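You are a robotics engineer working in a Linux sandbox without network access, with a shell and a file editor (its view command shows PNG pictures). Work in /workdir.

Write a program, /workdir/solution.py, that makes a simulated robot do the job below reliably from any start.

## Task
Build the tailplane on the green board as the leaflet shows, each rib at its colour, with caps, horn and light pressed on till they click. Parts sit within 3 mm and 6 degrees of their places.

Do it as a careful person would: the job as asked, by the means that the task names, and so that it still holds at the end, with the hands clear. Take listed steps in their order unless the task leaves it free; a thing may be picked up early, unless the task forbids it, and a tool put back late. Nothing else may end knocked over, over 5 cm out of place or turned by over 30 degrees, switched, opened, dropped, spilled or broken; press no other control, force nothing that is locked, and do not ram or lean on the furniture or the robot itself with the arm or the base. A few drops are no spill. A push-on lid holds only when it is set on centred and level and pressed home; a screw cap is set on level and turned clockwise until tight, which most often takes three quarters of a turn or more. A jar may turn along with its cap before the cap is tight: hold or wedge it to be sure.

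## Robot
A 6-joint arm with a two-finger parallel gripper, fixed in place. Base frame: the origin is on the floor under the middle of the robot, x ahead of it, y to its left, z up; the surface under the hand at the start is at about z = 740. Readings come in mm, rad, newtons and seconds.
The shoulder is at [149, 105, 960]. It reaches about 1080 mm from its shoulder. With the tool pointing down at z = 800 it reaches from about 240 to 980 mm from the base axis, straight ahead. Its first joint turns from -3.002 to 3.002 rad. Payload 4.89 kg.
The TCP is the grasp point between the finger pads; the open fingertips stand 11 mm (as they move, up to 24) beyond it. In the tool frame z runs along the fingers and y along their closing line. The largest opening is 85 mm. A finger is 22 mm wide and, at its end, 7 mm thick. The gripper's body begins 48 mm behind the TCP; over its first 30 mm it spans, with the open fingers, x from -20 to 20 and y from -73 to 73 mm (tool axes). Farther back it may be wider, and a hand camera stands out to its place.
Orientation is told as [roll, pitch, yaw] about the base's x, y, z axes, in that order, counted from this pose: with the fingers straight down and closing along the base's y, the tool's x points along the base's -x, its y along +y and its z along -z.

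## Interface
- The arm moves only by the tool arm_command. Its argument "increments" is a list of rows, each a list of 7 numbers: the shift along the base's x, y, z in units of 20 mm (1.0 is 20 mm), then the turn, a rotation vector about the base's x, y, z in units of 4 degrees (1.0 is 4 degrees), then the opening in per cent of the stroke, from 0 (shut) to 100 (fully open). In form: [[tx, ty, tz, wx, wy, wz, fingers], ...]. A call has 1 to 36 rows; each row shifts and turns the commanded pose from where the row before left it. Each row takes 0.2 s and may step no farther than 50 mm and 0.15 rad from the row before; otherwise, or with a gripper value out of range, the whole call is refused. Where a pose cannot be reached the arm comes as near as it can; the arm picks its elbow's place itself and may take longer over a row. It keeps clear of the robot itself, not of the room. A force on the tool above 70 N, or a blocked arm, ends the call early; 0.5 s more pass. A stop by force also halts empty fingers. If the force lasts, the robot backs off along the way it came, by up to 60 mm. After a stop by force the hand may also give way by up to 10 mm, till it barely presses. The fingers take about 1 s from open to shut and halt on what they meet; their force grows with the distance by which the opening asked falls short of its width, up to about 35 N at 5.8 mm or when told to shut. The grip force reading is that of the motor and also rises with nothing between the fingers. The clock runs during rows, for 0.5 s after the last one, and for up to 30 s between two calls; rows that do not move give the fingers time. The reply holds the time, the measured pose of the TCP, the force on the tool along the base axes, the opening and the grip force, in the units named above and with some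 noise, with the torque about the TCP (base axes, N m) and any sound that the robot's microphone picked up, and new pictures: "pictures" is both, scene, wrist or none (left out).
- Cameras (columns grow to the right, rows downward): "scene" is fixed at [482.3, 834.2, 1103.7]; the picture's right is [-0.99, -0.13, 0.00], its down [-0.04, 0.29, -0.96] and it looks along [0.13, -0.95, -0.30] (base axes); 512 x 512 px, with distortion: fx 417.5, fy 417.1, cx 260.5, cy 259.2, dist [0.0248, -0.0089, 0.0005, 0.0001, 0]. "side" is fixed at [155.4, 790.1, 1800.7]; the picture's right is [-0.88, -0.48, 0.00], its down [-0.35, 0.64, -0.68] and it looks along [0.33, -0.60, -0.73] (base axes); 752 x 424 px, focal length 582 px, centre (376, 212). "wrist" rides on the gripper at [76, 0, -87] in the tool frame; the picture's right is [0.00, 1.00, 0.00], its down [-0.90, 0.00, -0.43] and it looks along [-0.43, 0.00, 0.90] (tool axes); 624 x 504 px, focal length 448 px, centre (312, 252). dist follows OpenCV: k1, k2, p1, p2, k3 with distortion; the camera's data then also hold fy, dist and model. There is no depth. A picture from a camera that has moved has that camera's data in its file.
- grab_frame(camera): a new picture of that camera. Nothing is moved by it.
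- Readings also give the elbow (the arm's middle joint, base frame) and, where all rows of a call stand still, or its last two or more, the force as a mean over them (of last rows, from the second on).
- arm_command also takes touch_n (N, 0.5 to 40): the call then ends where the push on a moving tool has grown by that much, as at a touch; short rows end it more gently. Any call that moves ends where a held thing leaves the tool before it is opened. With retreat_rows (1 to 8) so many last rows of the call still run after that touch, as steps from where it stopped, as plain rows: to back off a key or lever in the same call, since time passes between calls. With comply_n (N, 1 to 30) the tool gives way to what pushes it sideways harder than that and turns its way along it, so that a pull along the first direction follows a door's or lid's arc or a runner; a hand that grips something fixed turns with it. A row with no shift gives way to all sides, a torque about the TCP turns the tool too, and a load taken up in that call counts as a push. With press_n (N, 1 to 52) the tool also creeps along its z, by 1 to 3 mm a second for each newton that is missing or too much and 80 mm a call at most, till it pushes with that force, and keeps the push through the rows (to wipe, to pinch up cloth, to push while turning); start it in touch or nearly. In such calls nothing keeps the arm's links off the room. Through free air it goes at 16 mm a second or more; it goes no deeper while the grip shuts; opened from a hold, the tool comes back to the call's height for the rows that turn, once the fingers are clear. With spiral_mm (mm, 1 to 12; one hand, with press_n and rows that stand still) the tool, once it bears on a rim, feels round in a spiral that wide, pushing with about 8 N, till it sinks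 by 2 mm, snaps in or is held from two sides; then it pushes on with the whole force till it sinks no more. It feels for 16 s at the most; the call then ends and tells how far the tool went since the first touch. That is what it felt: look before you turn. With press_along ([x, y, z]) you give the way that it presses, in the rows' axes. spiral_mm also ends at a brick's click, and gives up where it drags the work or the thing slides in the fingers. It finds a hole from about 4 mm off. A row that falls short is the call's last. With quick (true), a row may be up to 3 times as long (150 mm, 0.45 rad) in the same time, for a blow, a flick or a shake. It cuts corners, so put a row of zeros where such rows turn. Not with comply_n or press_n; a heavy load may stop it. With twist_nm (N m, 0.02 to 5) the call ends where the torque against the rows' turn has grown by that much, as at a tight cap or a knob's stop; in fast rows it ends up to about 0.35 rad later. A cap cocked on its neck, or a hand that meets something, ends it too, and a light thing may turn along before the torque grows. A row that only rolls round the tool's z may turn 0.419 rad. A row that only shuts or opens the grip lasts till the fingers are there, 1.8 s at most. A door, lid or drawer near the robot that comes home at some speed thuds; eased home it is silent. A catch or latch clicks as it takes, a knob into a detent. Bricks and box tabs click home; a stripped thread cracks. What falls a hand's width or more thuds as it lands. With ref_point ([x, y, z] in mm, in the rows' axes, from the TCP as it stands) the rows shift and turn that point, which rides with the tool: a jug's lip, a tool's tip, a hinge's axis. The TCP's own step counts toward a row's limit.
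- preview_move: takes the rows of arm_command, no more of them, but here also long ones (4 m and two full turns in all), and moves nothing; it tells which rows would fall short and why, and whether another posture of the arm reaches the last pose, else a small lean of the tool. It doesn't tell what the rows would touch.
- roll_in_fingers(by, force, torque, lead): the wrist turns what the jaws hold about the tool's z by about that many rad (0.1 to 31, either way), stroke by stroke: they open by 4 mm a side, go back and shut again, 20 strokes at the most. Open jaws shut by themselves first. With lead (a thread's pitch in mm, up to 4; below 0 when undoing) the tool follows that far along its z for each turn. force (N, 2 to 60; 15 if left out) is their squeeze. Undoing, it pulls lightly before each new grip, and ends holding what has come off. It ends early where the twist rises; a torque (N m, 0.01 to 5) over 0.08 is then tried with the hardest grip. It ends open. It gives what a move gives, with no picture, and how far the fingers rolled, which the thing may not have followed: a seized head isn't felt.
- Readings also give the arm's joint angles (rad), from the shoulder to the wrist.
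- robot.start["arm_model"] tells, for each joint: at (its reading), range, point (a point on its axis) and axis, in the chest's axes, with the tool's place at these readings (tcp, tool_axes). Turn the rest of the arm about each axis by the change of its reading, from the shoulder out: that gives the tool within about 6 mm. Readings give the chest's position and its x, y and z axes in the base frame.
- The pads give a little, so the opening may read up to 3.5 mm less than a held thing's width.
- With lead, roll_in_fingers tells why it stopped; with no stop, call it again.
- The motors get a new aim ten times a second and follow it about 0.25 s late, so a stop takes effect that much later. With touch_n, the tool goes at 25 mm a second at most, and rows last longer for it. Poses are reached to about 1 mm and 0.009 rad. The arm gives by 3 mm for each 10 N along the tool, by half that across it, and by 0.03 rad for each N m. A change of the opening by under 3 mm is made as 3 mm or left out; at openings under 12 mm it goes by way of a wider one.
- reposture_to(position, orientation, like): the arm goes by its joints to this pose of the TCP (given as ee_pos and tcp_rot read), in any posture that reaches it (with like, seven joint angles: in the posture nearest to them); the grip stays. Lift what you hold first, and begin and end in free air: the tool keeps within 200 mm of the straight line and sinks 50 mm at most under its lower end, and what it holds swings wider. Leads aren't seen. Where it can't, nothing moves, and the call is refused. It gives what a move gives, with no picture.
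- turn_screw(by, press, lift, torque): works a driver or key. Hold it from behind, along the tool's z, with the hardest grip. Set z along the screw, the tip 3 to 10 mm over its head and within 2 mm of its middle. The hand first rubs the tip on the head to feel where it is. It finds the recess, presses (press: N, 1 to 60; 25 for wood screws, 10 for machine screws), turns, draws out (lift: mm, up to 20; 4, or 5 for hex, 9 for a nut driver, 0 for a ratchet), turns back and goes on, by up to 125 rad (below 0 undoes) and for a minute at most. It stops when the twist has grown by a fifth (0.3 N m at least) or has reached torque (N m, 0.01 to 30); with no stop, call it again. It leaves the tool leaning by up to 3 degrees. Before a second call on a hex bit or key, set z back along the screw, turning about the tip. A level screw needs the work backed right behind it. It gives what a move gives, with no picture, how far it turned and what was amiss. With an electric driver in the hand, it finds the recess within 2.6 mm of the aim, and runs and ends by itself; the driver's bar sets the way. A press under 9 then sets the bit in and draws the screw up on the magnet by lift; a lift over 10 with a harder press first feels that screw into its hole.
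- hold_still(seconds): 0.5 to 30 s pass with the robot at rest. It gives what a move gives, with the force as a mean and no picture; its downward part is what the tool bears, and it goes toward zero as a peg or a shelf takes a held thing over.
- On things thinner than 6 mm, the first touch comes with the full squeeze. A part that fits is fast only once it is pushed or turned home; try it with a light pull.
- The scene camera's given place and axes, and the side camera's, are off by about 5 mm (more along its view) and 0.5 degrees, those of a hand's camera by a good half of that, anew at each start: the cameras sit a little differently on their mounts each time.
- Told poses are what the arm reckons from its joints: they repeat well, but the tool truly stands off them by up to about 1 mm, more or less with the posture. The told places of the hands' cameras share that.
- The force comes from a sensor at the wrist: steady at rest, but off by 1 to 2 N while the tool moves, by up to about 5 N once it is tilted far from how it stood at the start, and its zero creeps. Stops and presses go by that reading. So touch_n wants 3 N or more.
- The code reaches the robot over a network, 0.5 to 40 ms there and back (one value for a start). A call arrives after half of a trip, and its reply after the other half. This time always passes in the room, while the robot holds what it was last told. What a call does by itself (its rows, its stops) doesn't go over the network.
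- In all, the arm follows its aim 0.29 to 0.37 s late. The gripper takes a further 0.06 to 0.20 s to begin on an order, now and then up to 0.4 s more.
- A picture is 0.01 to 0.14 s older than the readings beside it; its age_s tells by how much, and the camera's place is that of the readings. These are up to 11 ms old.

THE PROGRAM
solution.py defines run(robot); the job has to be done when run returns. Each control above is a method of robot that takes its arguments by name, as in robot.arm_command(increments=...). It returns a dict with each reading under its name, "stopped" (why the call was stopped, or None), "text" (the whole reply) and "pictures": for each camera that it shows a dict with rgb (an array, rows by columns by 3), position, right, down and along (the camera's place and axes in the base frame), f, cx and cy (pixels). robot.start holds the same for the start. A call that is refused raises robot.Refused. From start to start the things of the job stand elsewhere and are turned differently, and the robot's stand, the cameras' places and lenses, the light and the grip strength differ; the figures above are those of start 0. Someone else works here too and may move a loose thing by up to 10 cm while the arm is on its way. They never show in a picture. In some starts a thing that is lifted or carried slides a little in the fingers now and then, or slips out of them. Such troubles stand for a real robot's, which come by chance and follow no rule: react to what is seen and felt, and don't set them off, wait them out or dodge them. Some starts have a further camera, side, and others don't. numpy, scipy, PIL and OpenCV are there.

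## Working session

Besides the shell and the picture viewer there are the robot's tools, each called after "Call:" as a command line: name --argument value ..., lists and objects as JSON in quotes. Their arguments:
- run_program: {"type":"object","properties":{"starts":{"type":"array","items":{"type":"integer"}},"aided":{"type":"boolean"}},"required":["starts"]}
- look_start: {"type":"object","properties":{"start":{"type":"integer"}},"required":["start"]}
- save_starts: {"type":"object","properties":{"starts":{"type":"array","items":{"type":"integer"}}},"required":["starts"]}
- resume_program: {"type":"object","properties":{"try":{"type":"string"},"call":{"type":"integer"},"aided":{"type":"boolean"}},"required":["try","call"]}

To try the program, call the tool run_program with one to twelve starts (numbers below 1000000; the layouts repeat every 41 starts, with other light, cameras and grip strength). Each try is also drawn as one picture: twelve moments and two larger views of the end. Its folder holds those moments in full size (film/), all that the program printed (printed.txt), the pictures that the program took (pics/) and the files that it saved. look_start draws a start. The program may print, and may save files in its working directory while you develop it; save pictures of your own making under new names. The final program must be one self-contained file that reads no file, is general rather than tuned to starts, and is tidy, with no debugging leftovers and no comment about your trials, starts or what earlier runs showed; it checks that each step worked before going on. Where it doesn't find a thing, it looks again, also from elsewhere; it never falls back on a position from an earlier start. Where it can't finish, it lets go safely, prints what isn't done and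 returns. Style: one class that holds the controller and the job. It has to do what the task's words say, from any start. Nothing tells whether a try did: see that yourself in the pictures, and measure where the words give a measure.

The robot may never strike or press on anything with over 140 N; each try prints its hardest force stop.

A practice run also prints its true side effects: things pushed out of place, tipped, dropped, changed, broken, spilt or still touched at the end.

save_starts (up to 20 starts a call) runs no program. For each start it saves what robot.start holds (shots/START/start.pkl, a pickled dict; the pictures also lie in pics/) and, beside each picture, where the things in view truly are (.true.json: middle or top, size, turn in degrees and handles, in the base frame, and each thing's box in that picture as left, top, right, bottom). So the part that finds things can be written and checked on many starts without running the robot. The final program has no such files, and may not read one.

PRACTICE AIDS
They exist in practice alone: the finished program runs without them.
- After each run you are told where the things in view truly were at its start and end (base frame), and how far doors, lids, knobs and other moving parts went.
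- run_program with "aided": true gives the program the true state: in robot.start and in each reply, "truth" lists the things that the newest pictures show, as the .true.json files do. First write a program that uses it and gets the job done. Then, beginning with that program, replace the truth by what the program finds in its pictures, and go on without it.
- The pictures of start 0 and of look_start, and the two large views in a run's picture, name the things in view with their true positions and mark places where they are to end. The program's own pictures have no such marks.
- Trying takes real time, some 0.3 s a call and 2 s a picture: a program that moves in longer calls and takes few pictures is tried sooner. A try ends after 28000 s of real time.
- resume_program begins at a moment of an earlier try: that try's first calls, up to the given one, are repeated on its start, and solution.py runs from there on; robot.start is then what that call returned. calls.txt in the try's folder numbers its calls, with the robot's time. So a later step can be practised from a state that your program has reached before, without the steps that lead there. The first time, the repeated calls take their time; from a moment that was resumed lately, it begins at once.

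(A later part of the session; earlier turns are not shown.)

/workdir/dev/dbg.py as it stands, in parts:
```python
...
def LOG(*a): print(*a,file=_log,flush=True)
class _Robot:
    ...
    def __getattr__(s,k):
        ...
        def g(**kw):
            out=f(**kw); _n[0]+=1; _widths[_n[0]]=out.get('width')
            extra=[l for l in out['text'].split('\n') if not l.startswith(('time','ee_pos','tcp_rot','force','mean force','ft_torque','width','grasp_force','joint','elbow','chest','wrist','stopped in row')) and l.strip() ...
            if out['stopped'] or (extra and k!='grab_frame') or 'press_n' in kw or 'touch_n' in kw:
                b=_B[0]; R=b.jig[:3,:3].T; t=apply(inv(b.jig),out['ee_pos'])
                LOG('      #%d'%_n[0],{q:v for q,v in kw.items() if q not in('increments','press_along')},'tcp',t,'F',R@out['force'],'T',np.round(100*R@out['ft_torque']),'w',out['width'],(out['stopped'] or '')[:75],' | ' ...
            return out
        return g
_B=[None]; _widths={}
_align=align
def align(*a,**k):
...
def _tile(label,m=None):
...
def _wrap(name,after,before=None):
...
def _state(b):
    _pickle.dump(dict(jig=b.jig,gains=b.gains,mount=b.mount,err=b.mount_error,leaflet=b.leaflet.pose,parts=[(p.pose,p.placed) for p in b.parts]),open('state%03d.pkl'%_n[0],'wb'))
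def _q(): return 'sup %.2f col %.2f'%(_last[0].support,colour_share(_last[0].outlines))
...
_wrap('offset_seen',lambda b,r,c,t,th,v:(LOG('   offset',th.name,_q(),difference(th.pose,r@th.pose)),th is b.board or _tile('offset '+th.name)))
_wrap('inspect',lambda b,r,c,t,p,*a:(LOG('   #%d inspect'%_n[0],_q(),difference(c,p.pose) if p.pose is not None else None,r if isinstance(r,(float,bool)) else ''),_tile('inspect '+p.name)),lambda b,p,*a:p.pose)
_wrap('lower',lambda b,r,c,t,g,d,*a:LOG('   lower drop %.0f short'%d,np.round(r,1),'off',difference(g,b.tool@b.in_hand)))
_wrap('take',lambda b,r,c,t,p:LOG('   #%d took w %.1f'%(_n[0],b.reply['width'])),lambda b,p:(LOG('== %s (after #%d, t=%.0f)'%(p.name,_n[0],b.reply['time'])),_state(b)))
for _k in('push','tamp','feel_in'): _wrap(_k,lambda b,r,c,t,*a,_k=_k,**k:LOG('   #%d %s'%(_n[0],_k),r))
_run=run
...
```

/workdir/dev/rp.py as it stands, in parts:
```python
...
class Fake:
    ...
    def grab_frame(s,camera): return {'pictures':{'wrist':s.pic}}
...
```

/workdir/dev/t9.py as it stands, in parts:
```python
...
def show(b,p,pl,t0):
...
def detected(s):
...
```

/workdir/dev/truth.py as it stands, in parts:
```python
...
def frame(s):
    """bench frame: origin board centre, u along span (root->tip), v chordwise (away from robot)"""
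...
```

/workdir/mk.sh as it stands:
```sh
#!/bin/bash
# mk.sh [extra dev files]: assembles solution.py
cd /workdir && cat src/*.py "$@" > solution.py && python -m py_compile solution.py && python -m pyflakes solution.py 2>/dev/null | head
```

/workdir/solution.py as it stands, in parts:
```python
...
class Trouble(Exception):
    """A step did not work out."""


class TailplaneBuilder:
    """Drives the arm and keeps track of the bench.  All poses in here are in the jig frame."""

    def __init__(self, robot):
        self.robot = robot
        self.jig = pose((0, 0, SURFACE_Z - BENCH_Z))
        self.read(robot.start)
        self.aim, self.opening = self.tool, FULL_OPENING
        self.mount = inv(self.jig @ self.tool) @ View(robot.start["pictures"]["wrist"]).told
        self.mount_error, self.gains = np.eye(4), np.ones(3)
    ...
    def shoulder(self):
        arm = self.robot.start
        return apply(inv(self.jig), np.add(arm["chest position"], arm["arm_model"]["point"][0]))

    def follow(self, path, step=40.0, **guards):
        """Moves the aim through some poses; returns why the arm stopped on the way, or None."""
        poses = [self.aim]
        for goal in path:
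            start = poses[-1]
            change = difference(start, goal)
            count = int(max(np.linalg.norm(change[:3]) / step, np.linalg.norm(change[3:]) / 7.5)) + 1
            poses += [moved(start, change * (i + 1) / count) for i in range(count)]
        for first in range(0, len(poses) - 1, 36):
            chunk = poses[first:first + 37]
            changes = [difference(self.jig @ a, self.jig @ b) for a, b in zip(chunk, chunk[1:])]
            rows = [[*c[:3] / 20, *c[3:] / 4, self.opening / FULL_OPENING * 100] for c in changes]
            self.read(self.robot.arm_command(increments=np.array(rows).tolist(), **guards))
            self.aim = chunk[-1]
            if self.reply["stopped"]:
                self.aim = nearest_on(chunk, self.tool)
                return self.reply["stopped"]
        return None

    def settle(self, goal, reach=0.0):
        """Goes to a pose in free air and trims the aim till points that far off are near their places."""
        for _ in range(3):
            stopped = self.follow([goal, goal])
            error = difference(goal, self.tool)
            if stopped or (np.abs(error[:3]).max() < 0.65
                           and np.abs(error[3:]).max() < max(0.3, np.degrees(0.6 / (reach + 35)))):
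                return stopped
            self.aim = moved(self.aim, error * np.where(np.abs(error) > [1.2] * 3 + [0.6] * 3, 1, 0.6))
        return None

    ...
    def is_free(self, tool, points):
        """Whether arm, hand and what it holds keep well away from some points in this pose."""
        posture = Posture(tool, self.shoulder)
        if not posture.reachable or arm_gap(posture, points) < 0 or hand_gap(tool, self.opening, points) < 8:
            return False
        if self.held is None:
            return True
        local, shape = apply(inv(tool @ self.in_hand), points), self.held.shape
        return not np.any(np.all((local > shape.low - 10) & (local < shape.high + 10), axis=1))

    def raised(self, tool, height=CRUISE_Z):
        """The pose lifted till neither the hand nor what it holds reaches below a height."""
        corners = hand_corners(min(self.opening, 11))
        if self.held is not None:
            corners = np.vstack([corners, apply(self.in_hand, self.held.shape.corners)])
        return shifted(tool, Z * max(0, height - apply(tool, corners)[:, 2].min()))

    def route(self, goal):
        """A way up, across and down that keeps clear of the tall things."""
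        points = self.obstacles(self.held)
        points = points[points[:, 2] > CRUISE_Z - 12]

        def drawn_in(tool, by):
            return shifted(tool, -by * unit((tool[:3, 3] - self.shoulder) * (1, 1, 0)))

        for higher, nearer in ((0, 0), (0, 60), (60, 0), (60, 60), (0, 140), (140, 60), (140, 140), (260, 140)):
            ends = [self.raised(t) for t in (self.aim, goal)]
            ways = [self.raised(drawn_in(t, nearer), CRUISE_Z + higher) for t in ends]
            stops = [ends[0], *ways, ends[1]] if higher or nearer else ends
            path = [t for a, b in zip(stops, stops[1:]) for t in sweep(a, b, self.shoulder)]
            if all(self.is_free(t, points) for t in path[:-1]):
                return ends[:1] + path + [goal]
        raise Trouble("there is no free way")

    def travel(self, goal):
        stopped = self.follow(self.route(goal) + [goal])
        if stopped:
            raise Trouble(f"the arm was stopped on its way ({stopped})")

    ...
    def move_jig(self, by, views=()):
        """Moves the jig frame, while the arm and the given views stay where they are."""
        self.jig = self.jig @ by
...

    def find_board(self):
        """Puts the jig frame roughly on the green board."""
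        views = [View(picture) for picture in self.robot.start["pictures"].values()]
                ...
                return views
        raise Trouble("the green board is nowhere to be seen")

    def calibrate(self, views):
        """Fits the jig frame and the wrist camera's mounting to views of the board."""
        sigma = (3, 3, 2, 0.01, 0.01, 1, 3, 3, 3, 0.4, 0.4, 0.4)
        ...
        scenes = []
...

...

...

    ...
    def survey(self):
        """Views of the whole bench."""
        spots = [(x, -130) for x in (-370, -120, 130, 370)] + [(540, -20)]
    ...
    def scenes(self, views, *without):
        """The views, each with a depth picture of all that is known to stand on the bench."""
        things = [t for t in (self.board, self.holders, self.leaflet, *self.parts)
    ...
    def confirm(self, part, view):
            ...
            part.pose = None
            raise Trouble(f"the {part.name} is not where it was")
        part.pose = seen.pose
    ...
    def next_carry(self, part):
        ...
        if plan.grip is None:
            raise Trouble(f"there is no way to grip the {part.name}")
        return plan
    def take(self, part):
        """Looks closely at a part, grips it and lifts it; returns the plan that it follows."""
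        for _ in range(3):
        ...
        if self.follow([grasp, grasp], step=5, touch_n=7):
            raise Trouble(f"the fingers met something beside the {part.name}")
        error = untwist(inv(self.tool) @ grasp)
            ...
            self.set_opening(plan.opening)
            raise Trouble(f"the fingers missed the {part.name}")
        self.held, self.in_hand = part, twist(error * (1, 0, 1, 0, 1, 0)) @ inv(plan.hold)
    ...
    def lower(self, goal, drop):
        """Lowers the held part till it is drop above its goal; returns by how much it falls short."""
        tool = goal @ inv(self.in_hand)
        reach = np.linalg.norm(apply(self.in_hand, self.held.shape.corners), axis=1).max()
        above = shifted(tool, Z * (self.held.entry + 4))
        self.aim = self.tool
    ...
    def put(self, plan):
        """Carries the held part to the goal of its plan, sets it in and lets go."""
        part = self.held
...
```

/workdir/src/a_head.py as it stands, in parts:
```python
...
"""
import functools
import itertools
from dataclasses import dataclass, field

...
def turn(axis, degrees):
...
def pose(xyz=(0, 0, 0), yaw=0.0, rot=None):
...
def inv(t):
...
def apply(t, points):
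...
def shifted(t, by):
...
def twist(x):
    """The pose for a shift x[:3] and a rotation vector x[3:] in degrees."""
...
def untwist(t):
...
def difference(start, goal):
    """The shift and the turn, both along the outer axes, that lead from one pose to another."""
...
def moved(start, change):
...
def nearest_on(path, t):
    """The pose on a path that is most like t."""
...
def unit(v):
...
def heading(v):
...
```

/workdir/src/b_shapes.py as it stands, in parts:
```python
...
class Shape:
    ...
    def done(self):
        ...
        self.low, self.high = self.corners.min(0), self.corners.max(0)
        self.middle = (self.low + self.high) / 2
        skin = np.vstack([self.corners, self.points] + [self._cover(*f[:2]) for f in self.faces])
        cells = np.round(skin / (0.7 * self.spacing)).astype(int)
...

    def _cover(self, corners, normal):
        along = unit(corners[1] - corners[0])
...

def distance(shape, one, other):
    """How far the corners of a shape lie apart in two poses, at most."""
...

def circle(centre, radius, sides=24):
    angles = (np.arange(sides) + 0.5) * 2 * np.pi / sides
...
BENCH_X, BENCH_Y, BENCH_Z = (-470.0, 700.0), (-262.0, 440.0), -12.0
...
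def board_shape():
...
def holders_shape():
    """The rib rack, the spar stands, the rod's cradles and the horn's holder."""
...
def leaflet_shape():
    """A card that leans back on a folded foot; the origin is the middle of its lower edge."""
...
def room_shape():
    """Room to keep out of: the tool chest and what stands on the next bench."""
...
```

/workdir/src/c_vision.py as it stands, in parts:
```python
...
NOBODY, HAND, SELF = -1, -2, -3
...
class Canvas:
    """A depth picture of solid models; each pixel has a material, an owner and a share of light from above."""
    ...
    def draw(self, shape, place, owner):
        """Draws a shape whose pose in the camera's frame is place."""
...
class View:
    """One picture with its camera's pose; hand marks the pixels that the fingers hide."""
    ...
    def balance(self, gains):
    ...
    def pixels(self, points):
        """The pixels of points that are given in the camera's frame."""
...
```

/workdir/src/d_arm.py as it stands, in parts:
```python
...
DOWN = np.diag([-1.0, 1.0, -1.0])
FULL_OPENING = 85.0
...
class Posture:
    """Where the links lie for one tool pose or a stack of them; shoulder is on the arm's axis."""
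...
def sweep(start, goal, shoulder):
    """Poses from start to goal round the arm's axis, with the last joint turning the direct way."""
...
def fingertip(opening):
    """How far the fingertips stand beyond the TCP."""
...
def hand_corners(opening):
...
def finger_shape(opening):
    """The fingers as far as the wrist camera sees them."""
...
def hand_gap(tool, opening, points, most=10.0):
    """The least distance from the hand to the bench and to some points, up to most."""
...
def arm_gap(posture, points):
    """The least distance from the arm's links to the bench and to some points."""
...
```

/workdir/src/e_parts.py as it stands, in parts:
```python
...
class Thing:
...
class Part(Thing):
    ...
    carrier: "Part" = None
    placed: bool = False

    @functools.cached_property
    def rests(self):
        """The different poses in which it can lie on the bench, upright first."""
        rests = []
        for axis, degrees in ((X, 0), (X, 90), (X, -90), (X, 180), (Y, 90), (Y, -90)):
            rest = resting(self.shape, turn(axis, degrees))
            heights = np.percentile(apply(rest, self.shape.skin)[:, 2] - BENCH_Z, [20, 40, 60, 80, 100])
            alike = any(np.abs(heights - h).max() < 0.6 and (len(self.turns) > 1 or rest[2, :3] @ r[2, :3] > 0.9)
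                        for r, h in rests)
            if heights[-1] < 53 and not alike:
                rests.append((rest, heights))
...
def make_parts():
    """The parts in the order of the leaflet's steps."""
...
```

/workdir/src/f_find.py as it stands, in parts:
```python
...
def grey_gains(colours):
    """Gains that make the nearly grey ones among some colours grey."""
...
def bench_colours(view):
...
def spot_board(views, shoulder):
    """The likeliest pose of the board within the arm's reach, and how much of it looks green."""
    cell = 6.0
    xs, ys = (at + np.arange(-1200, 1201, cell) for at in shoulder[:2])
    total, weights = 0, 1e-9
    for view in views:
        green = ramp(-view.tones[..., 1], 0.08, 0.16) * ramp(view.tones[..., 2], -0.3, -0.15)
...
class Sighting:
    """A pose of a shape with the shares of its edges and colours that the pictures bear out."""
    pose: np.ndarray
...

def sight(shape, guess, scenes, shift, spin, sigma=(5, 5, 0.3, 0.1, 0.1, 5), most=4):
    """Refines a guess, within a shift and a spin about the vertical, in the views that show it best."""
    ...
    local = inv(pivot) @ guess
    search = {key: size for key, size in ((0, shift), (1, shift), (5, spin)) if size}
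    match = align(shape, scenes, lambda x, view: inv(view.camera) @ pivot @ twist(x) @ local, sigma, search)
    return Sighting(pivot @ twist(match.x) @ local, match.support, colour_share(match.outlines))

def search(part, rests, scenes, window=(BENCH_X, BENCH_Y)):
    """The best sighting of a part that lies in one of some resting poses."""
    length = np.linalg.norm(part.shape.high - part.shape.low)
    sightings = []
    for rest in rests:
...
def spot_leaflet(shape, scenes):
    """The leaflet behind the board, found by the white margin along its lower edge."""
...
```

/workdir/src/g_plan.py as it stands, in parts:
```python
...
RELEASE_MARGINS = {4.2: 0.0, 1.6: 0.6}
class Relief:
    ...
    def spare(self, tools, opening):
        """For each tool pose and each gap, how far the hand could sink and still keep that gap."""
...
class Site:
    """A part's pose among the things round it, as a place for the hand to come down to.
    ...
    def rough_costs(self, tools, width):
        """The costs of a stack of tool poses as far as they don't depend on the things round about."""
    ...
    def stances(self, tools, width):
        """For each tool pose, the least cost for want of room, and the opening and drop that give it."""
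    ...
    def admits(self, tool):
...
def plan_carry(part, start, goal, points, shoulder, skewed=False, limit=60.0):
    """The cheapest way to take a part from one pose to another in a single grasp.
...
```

View /tmp/m.png

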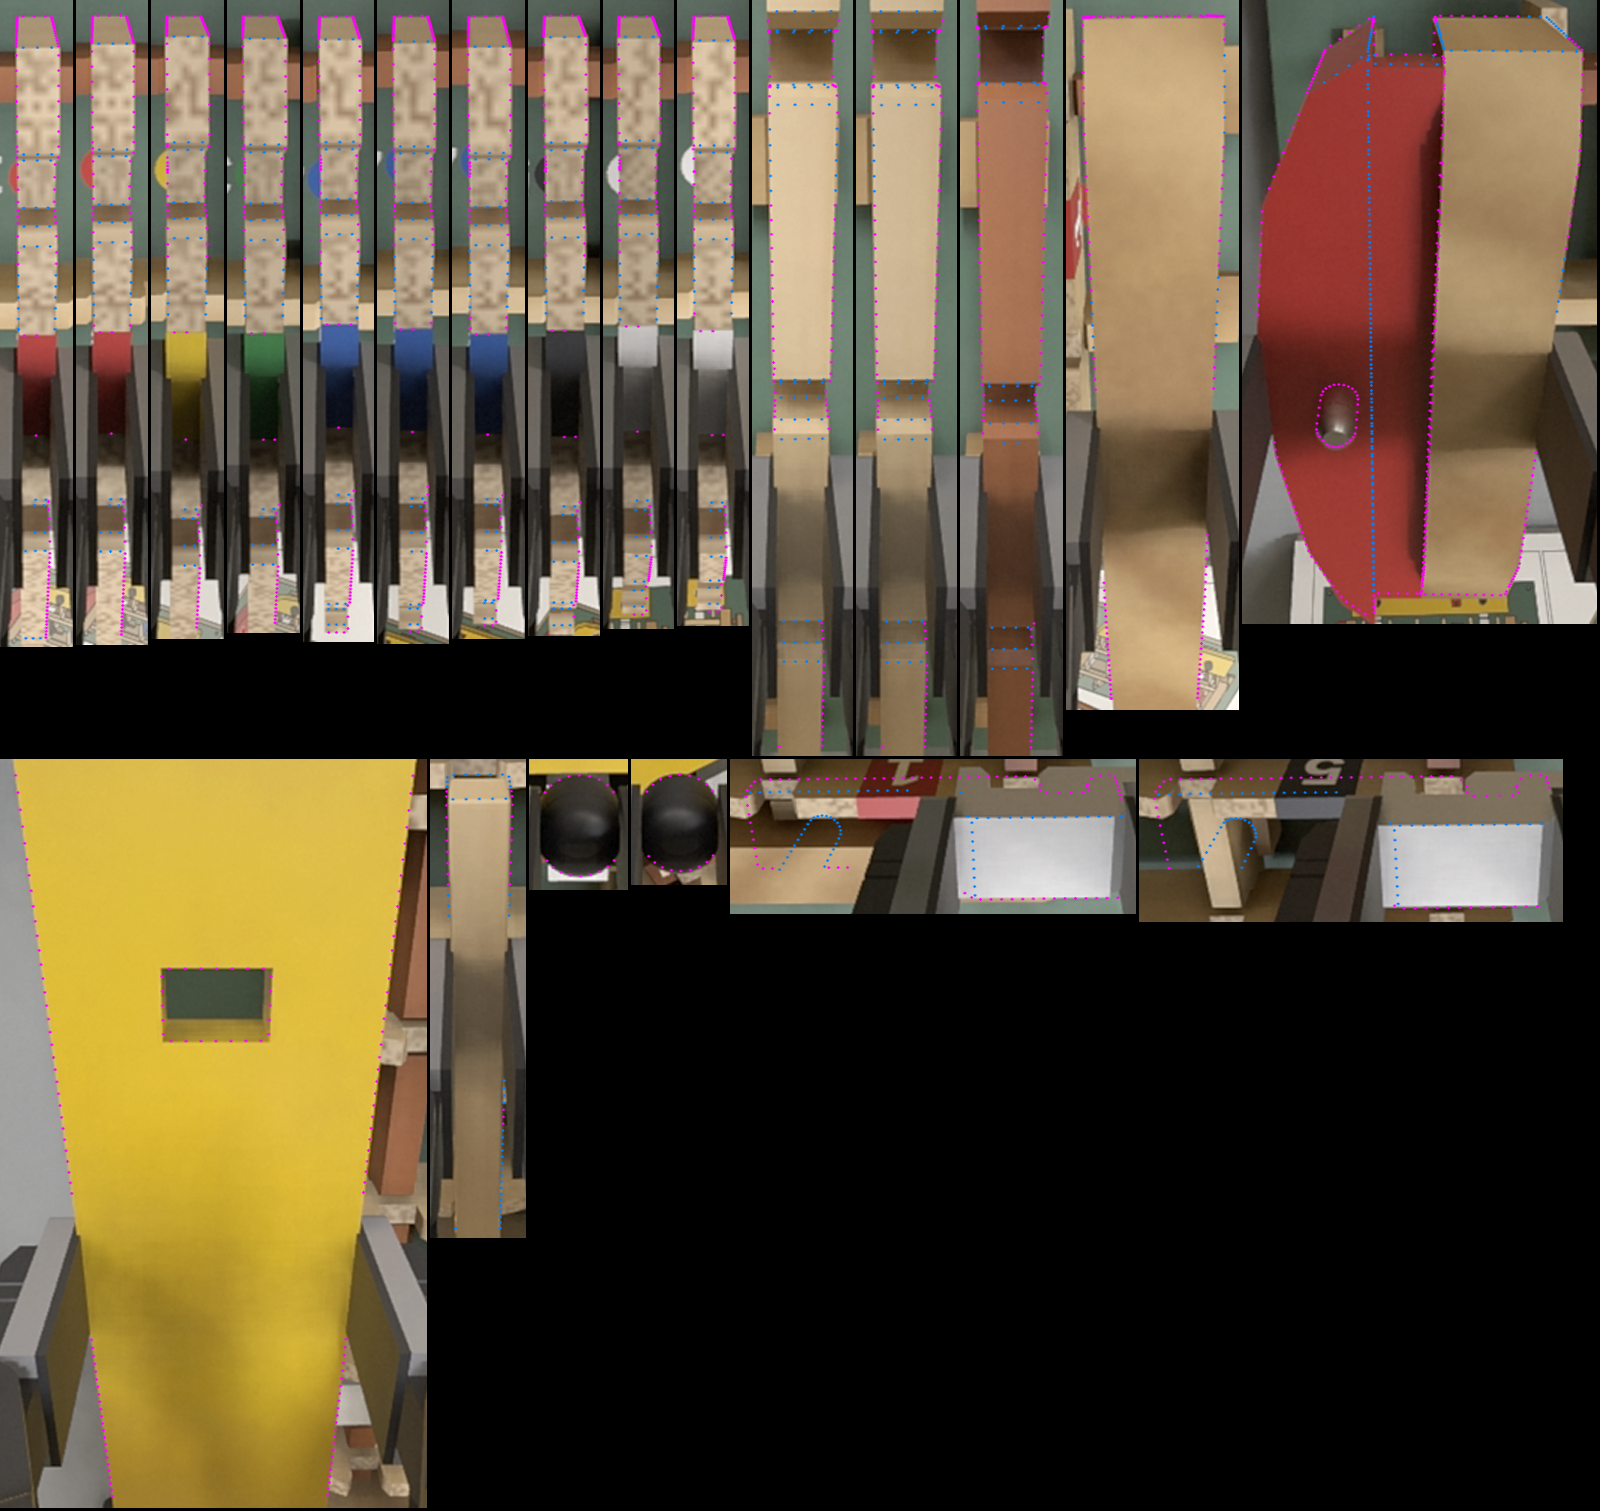

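```bash
cd /workdir && git add -A src dev/*.py mk.sh >/dev/null 2>&1; git -c user.name=a -c user.email=a@b commit -qm wip; cat > src/h_builder.py <<'EOF'
# ---------------------------------------------------------------- the job

SURFACE_Z = 740.0
CRUISE_Z = 80.0


class Trouble(Exception):
    """A step did not work out."""


class TailplaneBuilder:
    """Drives the arm and keeps track of the bench.  All poses in here are in the jig frame."""

    def __init__(self, robot):
        self.robot = robot
        self.jig = pose((0, 0, SURFACE_Z - BENCH_Z))
        self.clicked = False
        self.read(robot.start)
        self.aim, self.opening = self.tool, FULL_OPENING
        self.mount = inv(self.jig @ self.tool) @ View(robot.start["pictures"]["wrist"]).told
        self.mount_error, self.gains = np.eye(4), np.ones(3)
        self.board = Thing("board", board_shape(), np.eye(4))
        self.holders = Thing("holders", holders_shape(), np.eye(4))
        self.room = Thing("room", room_shape())
        self.leaflet = Thing("leaflet", leaflet_shape())
        self.parts = make_parts()
        self.held = self.in_hand = None

    # ------------------------------------------------------------ moving

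    def read(self, reply):
        self.reply = reply
        measured = pose(reply["ee_pos"], rot=Rotation.from_euler("xyz", reply["tcp_rot"]).as_matrix() @ DOWN)
        self.tool = inv(self.jig) @ measured
        self.force = self.jig[:3, :3].T @ reply["force"]
        self.clicked |= bool(re.search(r"heard:.*(snap|click)", reply["text"]))

    @property
    def shoulder(self):
        arm = self.robot.start
        return apply(inv(self.jig), np.add(arm["chest position"], arm["arm_model"]["point"][0]))

    def follow(self, path, step=40.0, **guards):
        """Moves the aim through some poses; returns why the arm stopped on the way, or None."""
        poses = [self.aim]
        for goal in path:
            start = poses[-1]
            change = difference(start, goal)
            count = int(max(np.linalg.norm(change[:3]) / step, np.linalg.norm(change[3:]) / 7.5)) + 1
            poses += [moved(start, change * (i + 1) / count) for i in range(count)]
        for first in range(0, len(poses) - 1, 36):
            chunk = poses[first:first + 37]
            changes = [difference(self.jig @ a, self.jig @ b) for a, b in zip(chunk, chunk[1:])]
            rows = [[*c[:3] / 20, *c[3:] / 4, self.opening / FULL_OPENING * 100] for c in changes]
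            self.read(self.robot.arm_command(increments=np.array(rows).tolist(), **guards))
            stopped = self.reply["stopped"]
            self.aim = chunk[-1]
            if stopped:
                self.aim = nearest_on(chunk, self.tool) if "row's line" in stopped else self.tool
            if self.held is not None and (self.reply["width"] < 1.5 or "left the tool" in (stopped or "")):
                part, self.held = self.held, None
                part.lose(self.tool @ self.in_hand)
                raise Trouble(f"the {part.name} slipped out of the fingers")
            if stopped:
                return stopped
        return None

    def settle(self, goal, reach=0.0):
        """Goes to a pose in free air and trims the aim till points that far off are near their places."""
        for _ in range(3):
            if self.follow([goal, goal]):
                raise Trouble("the hand met something")
            error = difference(goal, self.tool)
            if np.abs(error[:3]).max() < 0.65 and np.abs(error[3:]).max() < max(0.3, np.degrees(0.6 / (reach + 35))):
                return
            self.aim = moved(self.aim, error * np.where(np.abs(error) > [1.2] * 3 + [0.6] * 3, 1, 0.6))
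        self.aim = goal

    def obstacles(self, *without):
        things = [self.board, self.holders, self.room, self.leaflet, *self.parts]
        return np.vstack([apply(t.pose, t.shape.skin) for t in things
                          if t.pose is not None and t is not self.held and t not in without])

    def is_free(self, tool, points):
        """Whether arm, hand and what it holds keep well away from some points in this pose."""
        posture = Posture(tool, self.shoulder)
        if not posture.reachable or arm_gap(posture, points) < 0 or hand_gap(tool, self.opening, points) < 8:
            return False
        if self.held is None:
            return True
        local, shape = apply(inv(tool @ self.in_hand), points), self.held.shape
        return not np.any(np.all((local > shape.low - 10) & (local < shape.high + 10), axis=1))

    def raised(self, tool, height=CRUISE_Z):
        """The pose lifted till neither the hand nor what it holds reaches below a height."""
        corners = hand_corners(min(self.opening, 11))
        if self.held is not None:
            corners = np.vstack([corners, apply(self.in_hand, self.held.shape.corners)])
        return shifted(tool, Z * max(0, height - apply(tool, corners)[:, 2].min()))

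    def route(self, goal):
        """A way up, across and down that keeps clear of the tall things."""
        points = self.obstacles()
        points = points[points[:, 2] > CRUISE_Z - 12]

        def drawn_in(tool, by):
            return shifted(tool, -by * unit((tool[:3, 3] - self.shoulder) * (1, 1, 0)))

        for higher, nearer in ((0, 0), (0, 60), (60, 0), (60, 60), (0, 140), (140, 60), (140, 140), (260, 140)):
            ends = [self.raised(t) for t in (self.aim, goal)]
            ways = [self.raised(drawn_in(t, nearer), CRUISE_Z + higher) for t in ends]
            stops = [ends[0], *ways, ends[1]] if higher or nearer else ends
            path = [t for a, b in zip(stops, stops[1:]) for t in sweep(a, b, self.shoulder)]
            if all(self.is_free(t, points) for t in path[:-1] if np.linalg.norm(
                    [(t - end)[:3, 3] for end in ends], axis=1).min() > 25):
                return ends[:1] + path + [goal]
        raise Trouble("there is no free way")

    def travel(self, goal):
        stopped = self.follow(self.route(goal) + [goal])
        if stopped:
            raise Trouble(f"the arm was stopped on its way ({stopped})")
        self.aim = self.tool

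    def rise(self):
        self.follow([self.raised(self.aim)] * 2, step=25)

    def set_opening(self, opening):
        self.opening = opening
        self.follow([self.aim])

    # ------------------------------------------------------------ seeing

    def take_view(self):
        view = View(self.robot.grab_frame(camera="wrist")["pictures"]["wrist"])
        view.camera = inv(self.jig) @ view.told @ self.mount_error
        view.balance(self.gains)
        fingers = finger_shape(round(2 * self.reply["width"]) / 2)
        hand = Canvas(view).draw(fingers, inv(self.mount @ self.mount_error), HAND).owner == HAND
        view.hand = cv2.dilate(np.uint8(hand), np.ones((5, 5))) > 0
        return view

    def look_at(self, target, distance, swing=0.0, tilt=0.0):
        """A list with a view of a point from about that distance, or none if there is no room.

        The tool is swung about the vertical and tilted outward by about the given angles.
        """
        points = self.obstacles()
        outward = heading(np.asarray(target) - self.shoulder)
        self.opening = FULL_OPENING
        for farther, tilted, swung in itertools.product((0, 70, 150), (0, 12, -12, 24), (0, 30, -30, 60)):
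            rot = turn(Z, outward + swing + swung) @ turn(Y, -tilt - tilted) @ DOWN
            tool = pose(target - rot @ apply(self.mount, Z * (distance + farther)), rot=rot)
            if self.is_free(tool, points) and self.raised(tool)[2, 3] < tool[2, 3] + 1:
                with contextlib.suppress(Trouble):
                    self.travel(tool)
                    return [self.take_view()]
        return []

    def look_round(self, target, distance):
        """Views of a spot from the front and from both sides."""
        return [view for swing in (-80, 0, 80) for view in self.look_at(target, distance, swing, 5)]

    def survey(self):
        """Views of the whole bench."""
        spots = [(x, -130) for x in (-370, -120, 130, 370)] + [(540, -20)]
        spots += [(x, 130) for x in (390, 130, -130, -370)]
        return [view for x, y in spots for view in self.look_at(np.array([x, y, BENCH_Z]), 400, tilt=-12)]

    def scenes(self, views, *without):
        """The views, each with a depth picture of all that is known to stand on the bench."""
        things = [t for t in (self.board, self.holders, self.leaflet, *self.parts)
                  if t.pose is not None and t is not self.held and t not in without]
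        scenes = [(view, Canvas(view)) for view in views]
        for (view, canvas), (owner, thing) in itertools.product(scenes, enumerate(things)):
            canvas.draw(thing.shape, inv(view.camera) @ thing.pose, owner)
        return scenes

    def move_jig(self, by, views=()):
        """Moves the jig frame, while the arm and the given views stay where they are."""
        self.jig = self.jig @ by
        self.tool, self.aim = inv(by) @ self.tool, inv(by) @ self.aim
        for view in views:
            view.camera = inv(self.jig) @ view.told @ self.mount_error

    def find_board(self):
        """Puts the jig frame roughly on the green board."""
        views = [View(picture) for picture in self.robot.start["pictures"].values()]
        for view in views:
            view.balance(grey_gains(view.rgb.reshape(-1, 3)))
        self.move_jig(np.eye(4), views)
        outward = heading(self.tool[:3, 3] - self.shoulder)
        guess, _ = spot_board(views, self.shoulder)
        targets = [guess[:3, 3]] + [self.shoulder * (1, 1, 0) + 720 * turn(Z, outward + side)[:, 0]
                                    for side in (0, -35, 35, -70, 70)]
        for target in targets:
            self.follow([self.raised(self.aim, 310)])
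            views = self.look_at(target, 490)
            found, share = spot_board(views, self.shoulder)
            if share > 0.2 and np.linalg.norm(found[:3, 3] - target) > 60:
                views += self.look_at(found[:3, 3], 490)
                found, share = spot_board(views, self.shoulder)
            if share > 0.5:
                self.move_jig(found, views)
                self.gains = grey_gains(np.vstack([bench_colours(view) for view in views]))
                match = align(self.board.shape, [(v, Canvas(v)) for v in views],
                              lambda x, view: inv(view.camera) @ twist(x), (10, 10, 2, 0.1, 0.1, 3),
                              {0: 15, 1: 15, 5: 4})
                self.move_jig(twist(match.x * (1, 1, 1, 0, 0, 1)), views)
                self.room.pose = np.eye(4)
                return views
        raise Trouble("the green board is nowhere to be seen")

    def calibrate(self, views):
        """Fits the jig frame and the wrist camera's mounting to views of the board."""
        sigma = (3, 3, 2, 0.01, 0.01, 1, 3, 3, 3, 0.4, 0.4, 0.4)
        for view in views:
            view.balance(self.gains)
        scenes = []
        for view in views:
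            seen = align(self.board.shape, [(view, Canvas(view))], lambda x, v: inv(v.camera) @ twist(x),
                         (4, 4, 2, 0.3, 0.3, 1), {0: 9, 1: 9, 5: 1.5})
            scenes.append((view, inv(view.camera) @ twist(seen.x)))
        marks = self.board.shape.points[::40]

        def place(x, view):
            return inv(view.camera @ twist(x[6:])) @ twist(x[:6])

        def misses(x):
            errors = [(v.pixels(apply(place(x, v), marks)) - v.pixels(apply(seen, marks))).ravel()
                      for v, seen in scenes]
            return np.r_[np.concatenate(errors) / 5, x / sigma]

        start = least_squares(misses, np.zeros(12), loss="soft_l1", f_scale=0.5).x
        match = align(self.board.shape, [(v, Canvas(v)) for v in views], place, sigma, start=start, rounds=5)
        self.mount_error = self.mount_error @ twist(match.x[6:])
        self.move_jig(twist(match.x[:6] * (1, 1, 1, 0, 0, 1)), views)
        return match

    def locate(self, part, views, window=(BENCH_X, BENCH_Y), anyhow=False):
        """Looks for a part in its holders, upright on the bench, lying, and if need be in any pose."""
        scenes = self.scenes(views, part)
        taken = [p.pose[:3, 3] for p in self.parts if p is not part and p.pose is not None]
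        homes = [h for h in part.homes if all(np.linalg.norm(h[:3, 3] - t) > 8 for t in taken)]
        best = max((sight(part.shape, home, scenes, 3, 1.5) for home in homes),
                   key=lambda s: s.merit, default=Sighting(None))
        for rests in (part.rests[:1], part.rests[1:]):
            if best.merit < 0.5:
                found = search(part, rests, scenes, window)
                best = found if found.merit > 1.15 * best.merit else best
        part.pose = best.pose if best.merit > 0.33 else None
        return best

    def find_again(self, part):
        """Looks for a part round where it was last, then all over the bench."""
        views = []
        if part.last_at is not None:
            x, y = part.last_at[:2]
            views = self.look_round(np.array([x, y, 0]), 240 + 0.4 * part.shape.length)
            reach = 130 + 0.5 * part.shape.length
            self.locate(part, views, ((x - reach, x + reach), (y - reach, y + reach)), True)
        if part.pose is None:
            self.locate(part, views + self.survey(), anyhow=True)
        if part.pose is None:
            raise Trouble(f"the {part.name} is nowhere to be seen")

    def confirm(self, part, view):
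        """Refits a loose part in a close view, and gives it up for lost if it is not there."""
        seen = sight(part.shape, part.pose, self.scenes([view], part), 4, 0 if len(part.turns) > 2 else 3)
        if seen.merit < 0.27:
            part.lose(part.pose)
            raise Trouble(f"the {part.name} is not where it was")
        part.pose = seen.pose

    def gauge(self, view):
        """Fits the pose of the held part between the fingers, where it may have sunk or swung."""
        shape, scenes = self.held.shape, self.scenes([view])
        pads = pose(Z * (fingertip(self.reply["width"]) - 7))
        camera, local = inv(view.camera) @ self.tool @ pads, inv(pads) @ self.in_hand
        down = -self.tool[2, :3] * (1, 0, 1)
        trials = [(0.04, 0, (0.8, 0.4, 0.5, 0.5, 0.3, 0.7), {0: 1.5})]
        trials += [(0.0, sunk, (0.8 + 3 * abs(down[0]), 0.4, 3, 0.7, 3, 0.7), {0: 1.5, 2: 2.5, 4: 4}) for sunk in (1.5, 5)]
        trials += [(-0.2, 4, (6, 0.5, 6, 1, 10, 1), {0: 12, 2: 10, 4: 20})]
        best = None
        for favour, sunk, sigma, ranges in trials:
            match = align(shape, scenes, lambda x, _: camera @ twist(x) @ local, sigma, ranges,
                          np.r_[sunk * down, 0, 0, 0], rounds=4)
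            score = match.support + favour - 0.1 * max(0, -1.5 - match.x[:3] @ down)
            if best is None or score > best[0]:
                best = score, match
        self.in_hand = pads @ twist(best[1].x) @ local
        return best[1]

    def offset_seen(self, thing, view):
        """How far a thing seems to lie off its pose in a view with the held part."""
        scenes = self.scenes([view], thing)
        scenes[0][1].draw(self.held.shape, inv(view.camera) @ self.tool @ self.in_hand, HAND)
        seen = sight(thing.shape, thing.pose, scenes, 0, 0, sigma=(1, 1, 0.2, 0.05, 0.05, 0.3))
        return seen.pose @ inv(thing.pose) if seen.support > 0.4 else np.eye(4)

    def inspect(self, part, scenes):
        """Measures a part that should be in its seat, and takes it for loose if it is not."""
        round_part = len(part.turns) > 2
        seat = min((part.target @ pose(yaw=yaw) for yaw in part.turns), key=lambda s: part.shape.distance(s, part.pose))
        seen = sight(part.shape, seat, scenes, 1.5, 0 if round_part else 1, (1, 1, 0.4, 0.7, 0.3, 1.5))
        others = [sight(part.shape, shifted(seat, Z * up), scenes, 3, 0, (3, 3, 4, 3, 3, 3), tilt=not round_part)
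                  for up in (3, 9)]
        other = max(others, key=lambda s: s.merit)
        seen = other if other.merit > seen.merit + 0.06 else seen
        part.pose = seen.pose
        part.placed = part.shape.distance(seat, seen.pose) < 2.8 and seen.merit > 0.25
        if seen.merit <= 0.25:
            part.lose(seat)
        return seen

    def check(self, parts):
        """Looks whether some parts are in their seats."""
        views = [view for x, swing in ((-70, 75), (0, 0), (70, -75))
                 for view in self.look_at(np.array([x, -10, 20]), 290, swing, 5)]
        for part in parts:
            if part.placed:
                self.inspect(part, self.scenes(views, part))

    # ------------------------------------------------------------ planning

    def plan(self, part, start, goal, limit=70.0):
        points = self.obstacles(part)
        plan = plan_carry(part, start, goal, points, self.shoulder, False, limit)
        far = np.hypot(*(start[:3, 3] - self.shoulder)[:2]) > 780
        return plan_carry(part, start, goal, points, self.shoulder, True, limit) if far and not plan.grip else plan

    def stages(self, part):
        """Poses on the bare bench, within easy reach, where a part may be put down to grip it anew."""
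        cell, low = 4.0, np.array([BENCH_X[0], BENCH_Y[0]])
        bare = np.ones((int(np.ptp(BENCH_X) / cell), int(np.ptp(BENCH_Y) / cell)), np.uint8)
        bare[[0, -1]] = bare[:, [0, -1]] = 0
        last = np.array(bare.shape) - 1
        bare[tuple(np.clip((self.obstacles(part)[:, :2] - low) // cell, 0, last).astype(int).T)] = 0
        room = cv2.distanceTransform(bare, cv2.DIST_L2, 5) * cell
        spots = np.argwhere(bare[::3, ::3]) * 3
        awkward = 0.1 * np.abs(np.hypot(*(low + spots * cell - self.shoulder[:2]).T) - 620)
        for rest, yaw in itertools.product(part.rests, (0, 90, 180, 270)):
            rest = pose(yaw=yaw) @ rest
            outline = np.unique(apply(rest, part.shape.points)[:, :2] // (2 * cell), axis=0).astype(int) * 2
            least = room[tuple(np.clip(spots[:, None] + outline, 0, last).T)].min(0)
            best = np.argmax(np.minimum(least, 70) - awkward * (least > 20) - 100 * (least <= 20))
            if least[best] > 12:
                yield shifted(rest, np.r_[low + spots[best] * cell, 0])

    def next_carry(self, part):
        """The plan that takes a part to its seat, or to where it can be gripped better."""
        best = self.plan(part, part.pose, part.target)
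        total = best.cost
        for stage in self.stages(part) if total > 42 else ():
            first = self.plan(part, part.pose, stage, min(total - 5, 70))
            if first.grip:
                cost = first.cost + min(self.plan(part, first.goal, part.target).cost, 100)
                if cost < total - 5:
                    best, total = first, cost
        if best.grip is None:
            raise Trouble(f"there is no way to grip the {part.name}")
        return best

    # ------------------------------------------------------------ handling

    def take(self, part):
        """Looks closely at a part, grips it and lifts it; returns the plan that it follows."""
        for _ in range(3):
            plan, before = self.next_carry(part), part.pose
            grasp = part.pose @ plan.grasp
            self.opening = plan.opening
            above = self.raised(shifted(grasp, 50 * Z))
            behind = self.raised(grasp @ pose(-Z * min((above - grasp)[2, 3] / -grasp[2, 2], 150)))
            self.travel(behind if self.is_free(behind, self.obstacles()) else above)
            self.confirm(part, self.take_view())
            if part.shape.distance(before, part.pose) < 3:
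                break
        grasp = part.pose @ plan.grasp
        self.follow([shifted(grasp, Z * (self.aim - grasp)[2, 3]), shifted(grasp, 40 * Z)])
        self.settle(shifted(grasp, 40 * Z))
        if self.follow([grasp, grasp], step=5, touch_n=7):
            part.lose(part.pose)
            raise Trouble(f"the fingers met something beside the {part.name}")
        error = untwist(inv(self.tool) @ grasp)
        self.set_opening(0.0)
        if not max(plan.grip.width - 4.5, 1.5) < self.reply["width"] < plan.grip.width + 2.5:
            self.set_opening(plan.opening)
            part.lose(part.pose)
            raise Trouble(f"the fingers missed the {part.name}")
        self.held, self.in_hand = part, twist(error * (1, 0, 1, 0, 1, 0)) @ inv(plan.hold)
        self.follow([shifted(self.aim, 14 * Z)], step=7)
        return plan

    def lower(self, goal, drop):
        """Lowers the held part till it is drop above its goal; returns by how much it falls short.

        Where a chamfer pushes the part aside, the hand gives way.
        """
        tool = goal @ inv(self.in_hand)
        above = shifted(tool, Z * (self.held.entry + 5))
        self.follow([shifted(above, Z * (self.aim - above)[2, 3]), above])
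        self.settle(above, np.linalg.norm(apply(self.in_hand, self.held.shape.corners), axis=1).max())
        idle, depth, pushed = self.force, tool[2, 3] + drop, False
        for attempt in range(14):
            push = self.force - idle
            if attempt == 0 or (pushed and np.linalg.norm(push) < 2.5):
                self.follow([shifted(self.aim, Z * (depth - (0 if drop else 1.5) - self.aim[2, 3]))] * 2,
                            step=3.5, touch_n=9)
                pushed = False
            else:
                aside = np.clip(push[:2] / 5, -1.2, 1.2) * (np.abs(push[:2]) > 1.5)
                if push[2] > 14 and not aside.any():
                    break
                self.follow([shifted(self.aim, np.r_[aside, -2.0 * (push[2] < 14)])] * 2)
                pushed = True
            if self.tool[2, 3] - depth < 1.3:
                break
        return self.tool[2, 3] - depth

    def push(self, forces):
        """Pushes straight down with growing forces till something clicks."""
        for force in forces:
            if not self.clicked:
                self.follow([self.aim] * 7, press_n=force, press_along=[0, 0, -1])
                self.aim = shifted(self.tool, -Z * force / 2.6)
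        self.follow([shifted(self.tool, Z)])
        self.aim = self.tool

    def let_go(self, opening, place):
        self.held.pose, self.held = place, None
        self.set_opening(opening)
        self.rise()

    def put(self, plan):
        """Carries the held part to the goal of its plan, sets it in and lets go."""
        part = self.held
        seating = plan.goal[2, 3] > BENCH_Z and np.linalg.norm((plan.goal - part.target)[:3, 3]) < 1
        self.clicked = False
        for attempt in range(3):
            hover = shifted(plan.goal, Y * 14 * (part.shape.length > 250))
            self.travel(self.raised(hover @ inv(self.in_hand)))
            view = self.take_view()
            self.gauge(view)
            goal = self.offset_seen(part.carrier or self.board, view) @ plan.goal if seating else plan.goal
            site = Site(part.shape, goal, self.obstacles(), self.shoulder, RELEASE_MARGINS,
                        part.drop + 2 * bool(part.drop) if seating else 2)
            tool = goal @ inv(self.in_hand)
            (cost,), (opening,), (drop,) = site.stances(tool[None], self.reply["width"] + 0.2)
            if cost == np.inf or not site.admits(tool):
                raise Trouble(f"the {part.name} sits badly in the fingers")
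            short = self.lower(goal, drop)
            if short < (3.5 if part.carrier else 1.8) + 2 * attempt or not seating:
                break
        else:
            raise Trouble(f"the {part.name} does not go in")
        if seating and part.carrier and not drop:
            self.push([22])
        self.let_go(opening, plan.goal)
        if seating and part.carrier and not self.clicked:
            self.tamp(part, (25, 38, 51))
        part.placed = seating and (self.clicked or not part.carrier)

    def tamp(self, part, forces):
        """Presses a part down with the shut fingers."""
        crown = apply(part.pose, part.crown)
        tools = np.array([pose(crown + Z * fingertip(0), rot=turn(Z, yaw) @ DOWN) for yaw in range(0, 360, 30)])
        site = Site(part.shape, part.pose, self.obstacles(part), self.shoulder, RELEASE_MARGINS)
        tool = tools[np.argmin(site.rough_costs(tools, 0.0) - np.minimum(site.others.spare(tools, 0.0)[:, 2], 6))]
        self.opening = 0.0
        self.travel(shifted(tool, 25 * Z))
        self.settle(shifted(tool, 14 * Z))
        self.follow([shifted(tool, -4 * Z)] * 2, step=3, touch_n=5)
        self.push(forces)
        self.rise()

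    def set_aside(self):
        """Puts the held part down on the bare bench."""
        part = self.held
        self.rise()
        stages = np.array([stage @ pose(yaw=yaw) for stage in self.stages(part) for yaw in part.turns])
        site = Site(part.shape, stages[0], self.obstacles(), self.shoulder, RELEASE_MARGINS, 30)
        stage = stages[np.argmin(site.rough_costs(stages @ inv(self.in_hand), self.reply["width"]))]
        tool = stage @ inv(self.in_hand)
        self.travel(self.raised(tool, 20))
        self.follow([shifted(tool, -2 * Z)] * 2, step=4, touch_n=5)
        self.let_go(min(self.reply["width"] + 12, FULL_OPENING), None)
        part.lose(stage)

    # ------------------------------------------------------------ the job

    def prepare(self):
        """Finds the board, the leaflet's stand and the parts."""
        views = self.find_board()
        for x, distance, swing, tilt in ((0, 330, 0, -25), (-60, 260, 75, 0), (60, 260, -75, 0), (0, 250, 0, 15)):
            views += self.look_at(x * X, distance, swing, tilt)
        self.calibrate(views)
        views += self.survey()
        self.leaflet.pose = spot_leaflet(self.leaflet.shape, self.scenes(views)).pose
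        for part in self.parts:
            self.locate(part, views)

    def mount_part(self, part):
        """Brings a part to its seat, in as many carries as it takes."""
        for _ in range(5):
            try:
                if part.pose is None:
                    self.find_again(part)
                self.put(self.take(part))
            except Trouble as trouble:
                print(f"Trouble: {trouble}.")
                if self.held is not None:
                    self.set_aside()
                self.rise()
            if part.placed:
                return

    def build(self):
        self.prepare()
        for step in sorted({part.step for part in self.parts}):
            due = [part for part in self.parts if part.step <= step]
            for _ in range(3):
                for part in due:
                    if not part.placed:
                        self.mount_part(part)
                self.check(due)
                if all(part.placed for part in due):
                    break
            else:
                raise Trouble(f"step {step} of the leaflet could not be finished")

    def run(self):
        try:
            self.build()
        except Trouble as trouble:
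            print(f"Stopped: {trouble}.")
        self.follow([self.raised(self.aim, 200)])
        missing = [part.name for part in self.parts if not part.placed]
        print(f"Not in place: {', '.join(missing)}." if missing else "The tailplane is built.")


def run(robot):
    TailplaneBuilder(robot).run()
EOF
python - <<'EOF'
s=open('src/a_head.py').read()
s=s.replace("import functools\nimport itertools\nfrom dataclasses import dataclass, field","import contextlib\nimport functools\nimport itertools\nimport re\nfrom dataclasses import dataclass")
open('src/a_head.py','w').write(s)
s=open('src/b_shapes.py').read()
a=s.index("def distance(shape"); b=s.index("def circle(centre")
s=s[:a]+s[b:]
s=s.replace('''        self.middle = (self.low + self.high) / 2
''','''        self.middle, self.length = (self.low + self.high) / 2, np.linalg.norm(self.high - self.low)
''')
s=s.replace('''    def _cover(self''','''    def distance(self, one, other):
        """How far the corners lie apart in two poses, at most."""
        return np.linalg.norm(apply(one, self.corners) - apply(other, self.corners), axis=1).max()

    def _cover(self''')
open('src/b_shapes.py','w').write(s)
s=open('src/e_parts.py').read()
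s=s.replace('''    placed: bool = False

''','''    placed: bool = False
    last_at: np.ndarray = None

    @property
    def target(self):
        """The seat, where its carrier has really come to lie."""
        return self.seat if self.carrier is None else self.carrier.pose @ inv(self.carrier.seat) @ self.seat

    def lose(self, last_pose):
        self.pose, self.placed, self.last_at = None, False, apply(last_pose, self.shape.middle)

''')
open('src/e_parts.py','w').write(s)
s=open('src/f_find.py').read()
s=s.replace("sigma=(5, 5, 0.3, 0.1, 0.1, 5), most=4):","sigma=(5, 5, 0.3, 0.1, 0.1, 5), most=4, tilt=False):")
s=s.replace('''    search = {key: size for key, size in ((0, shift), (1, shift), (5, spin)) if size}
    match = align(shape, scenes, lambda x, view: inv(view.camera) @ pivot @ twist(x) @ local, sigma, search)
''','''    ranges = {0: shift, 2: 4, 4: 800 / (shape.length + 40)} if tilt else {0: shift, 1: shift, 5: spin}
    match = align(shape, scenes, lambda x, view: inv(view.camera) @ pivot @ twist(x) @ local, sigma,
                  {key: size for key, size in ranges.items() if size})
''')
s=s.replace('''    length = np.linalg.norm(part.shape.high - part.shape.low)
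    sightings = []''','''    length, sightings = part.shape.length, []''')
s=s.replace('''    cell = 6.0
    xs, ys = (at + np.arange(-1200, 1201, cell) for at in shoulder[:2])
    total, weights = 0, 1e-9
''','''    cell = 6.0
    xs, ys = (at + np.arange(-1200, 1201, cell) for at in shoulder[:2])
    total, weights = np.zeros((len(ys), len(xs))), 1e-9
''')
open('src/f_find.py','w').write(s)
s=open('dev/dbg.py').read()
s=s.replace('''_wrap('inspect',lambda b,r,c,t,p,*a:(LOG('   #%d inspect'%_n[0],_q(),difference(c,p.pose) if p.pose is not None else None,r if isinstance(r,(float,bool)) else ''),_tile('inspect '+p.name)),lambda b,p,*a:p.pose)''',
'''def _insp(b,r,c,t,p,*a):
    s=min((p.seat@pose(yaw=y) for y in p.turns),key=lambda s:p.shape.distance(s,r.pose))
    if not p.placed or p.step==max(q.step for q in b.parts if q.placed or q is p) or r.merit<0.4:
        LOG('   #%d inspect %-16s sup %.2f col %.2f'%(_n[0],p.name,r.support,r.colour),difference(s,r.pose),'' if p.placed else '!! NOT PLACED')
_wrap('inspect',_insp)
_wrap('check',lambda b,r,c,t,*a:(LOG('   check %.0fs'%t),_state(b)))
_wrap('find_again',lambda *a:None,lambda b,p:(LOG('   find_again',p.name,p.last_at),_state(b)))
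_wrap('follow',lambda *a,**k:None); _wrap('put',lambda *a,**k:None); _wrap('set_aside',lambda *a,**k:LOG('   set aside'))''')
s=s.replace("LOG('   #%d %s'%(_n[0],_k),r)","LOG('   #%d %s'%(_n[0],_k),a[-1],'clicked',b.clicked)")
s=s.replace("or 'press_n' in kw or 'touch_n' in kw:","or 'press_n' in kw or (_inlower[0] and ('touch_n' in kw or _inlower[0]>1)):\n                if _inlower[0]: _inlower[0]=2")
s=s.replace("_B=[None];","_inlower=[0]; _B=[None];")
s=s.replace("_wrap('lower',lambda b,r,c,t,g,d,*a:LOG('   lower drop %.0f short'%d,np.round(r,1),'off',difference(g,b.tool@b.in_hand)))","_wrap('lower',lambda b,r,c,t,g,d,*a:(LOG('   lower drop %.0f short'%d,np.round(r,1),'off',difference(g,b.tool@b.in_hand)),_inlower.__setitem__(0,0)),lambda *a:_inlower.__setitem__(0,1))")
s=s.replace("(out['stopped'] or '')[:75]","(out['stopped'] or '').replace('the force on the tool changed by as much as was asked','touch').replace('; the commanded pose now lies on the row\\'s line, as far along as the tool got','')[:150]")
s=s.replace("(p.pose,p.placed)","(p.pose,p.placed)")
open('dev/dbg.py','w').write(s)
EOF
./mk.sh dev/dbg.py; cd dev; python t8.py 2>&1 | awk '{print $1,$2,$3,$4,$5,$6,$7}' | paste - - - | column -t | cut -c1-200
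cat > t12.py <<'EOF'
from t9 import *
for s in (0,1,8):
    b=detected(s)
    for p in b.parts:
        if p.name in('horn','root block'):
            t0=time.time()
            try:
                pl=b.next_carry(p); show(b,p,pl,t0); print('   goal',untwist(pl.goal))
                if np.linalg.norm((pl.goal-p.seat)[:3,3])>5:
                    p.pose=pl.goal; t0=time.time(); show(b,p,b.next_carry(p),t0)
            except Trouble as e: print(e,time.time()-t0)
        p.pose=p.seat
EOF
python t12.py
```

```text
root block        cost 11.3 w 20 open 34 tip [20.   0.  23.5] cam [-1.  0.  0.] lean 0 0 roll -164 -7 rel 23 drop 7.0 c 7.6  0.9s
   goal [-151.    0.    6.    0.    0.   90.]
horn              cost 12.2 w 15 open 24 tip [ -0.  -10.  -13.5] cam [0.  0.2 1. ] lean 2 2 roll -30 5 rel 23 drop 1.0 c 0.5  11.3s
   goal [-290.     14.     -2.62  102.21   -0.      0.  ]
horn              cost 4.3 w 24 open 38 tip [-0.  -4.   3.7] cam [0.  0.2 1. ] lean 2 2 roll 5 5 rel 32 drop 0.0 c 0.0  5.2s
root block        cost 9.1 w 20 open 34 tip [20.   0.  23.5] cam [-1.  0.  0.] lean 0 0 roll 20 6 rel 23 drop 7.0 c 7.6  0.9s
   goal [-151.    0.    6.    0.    0.   90.]
horn              cost 5.7 w 24 open 38 tip [-0.  -4.   3.7] cam [0.  0.3 0.9] lean 8 8 roll -126 -48 rel 32 drop 0.0 c 0.0  14.1s
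   goal [ 466.   -154.     -2.62  102.21   -0.      0.  ]
horn              cost 5.4 w 24 open 38 tip [-0.  -4.   3.7] cam [0.  0.3 0.9] lean 8 8 roll -48 -48 rel 32 drop 0.0 c 0.0  15.3s
there is no way to grip the root block 14.940152645111084
horn              cost 4.8 w 24 open 38 tip [ 0.  -4.   3.7] cam [0.  0.2 1. ] lean 2 2 roll -128 -21 rel 32 drop 0.0 c 0.0  6.8s
   goal [ -14.   -178.     -2.62  102.21    0.      0.  ]
horn              cost 24.6 w 24 open 38 tip [0.  2.  0.7] cam [-0.  -0.5  0.9] lean 42 60 roll -22 160 rel 32 drop 5.0 c 2.5  5.3sbash: git: command not found
bash: column: command not found
```

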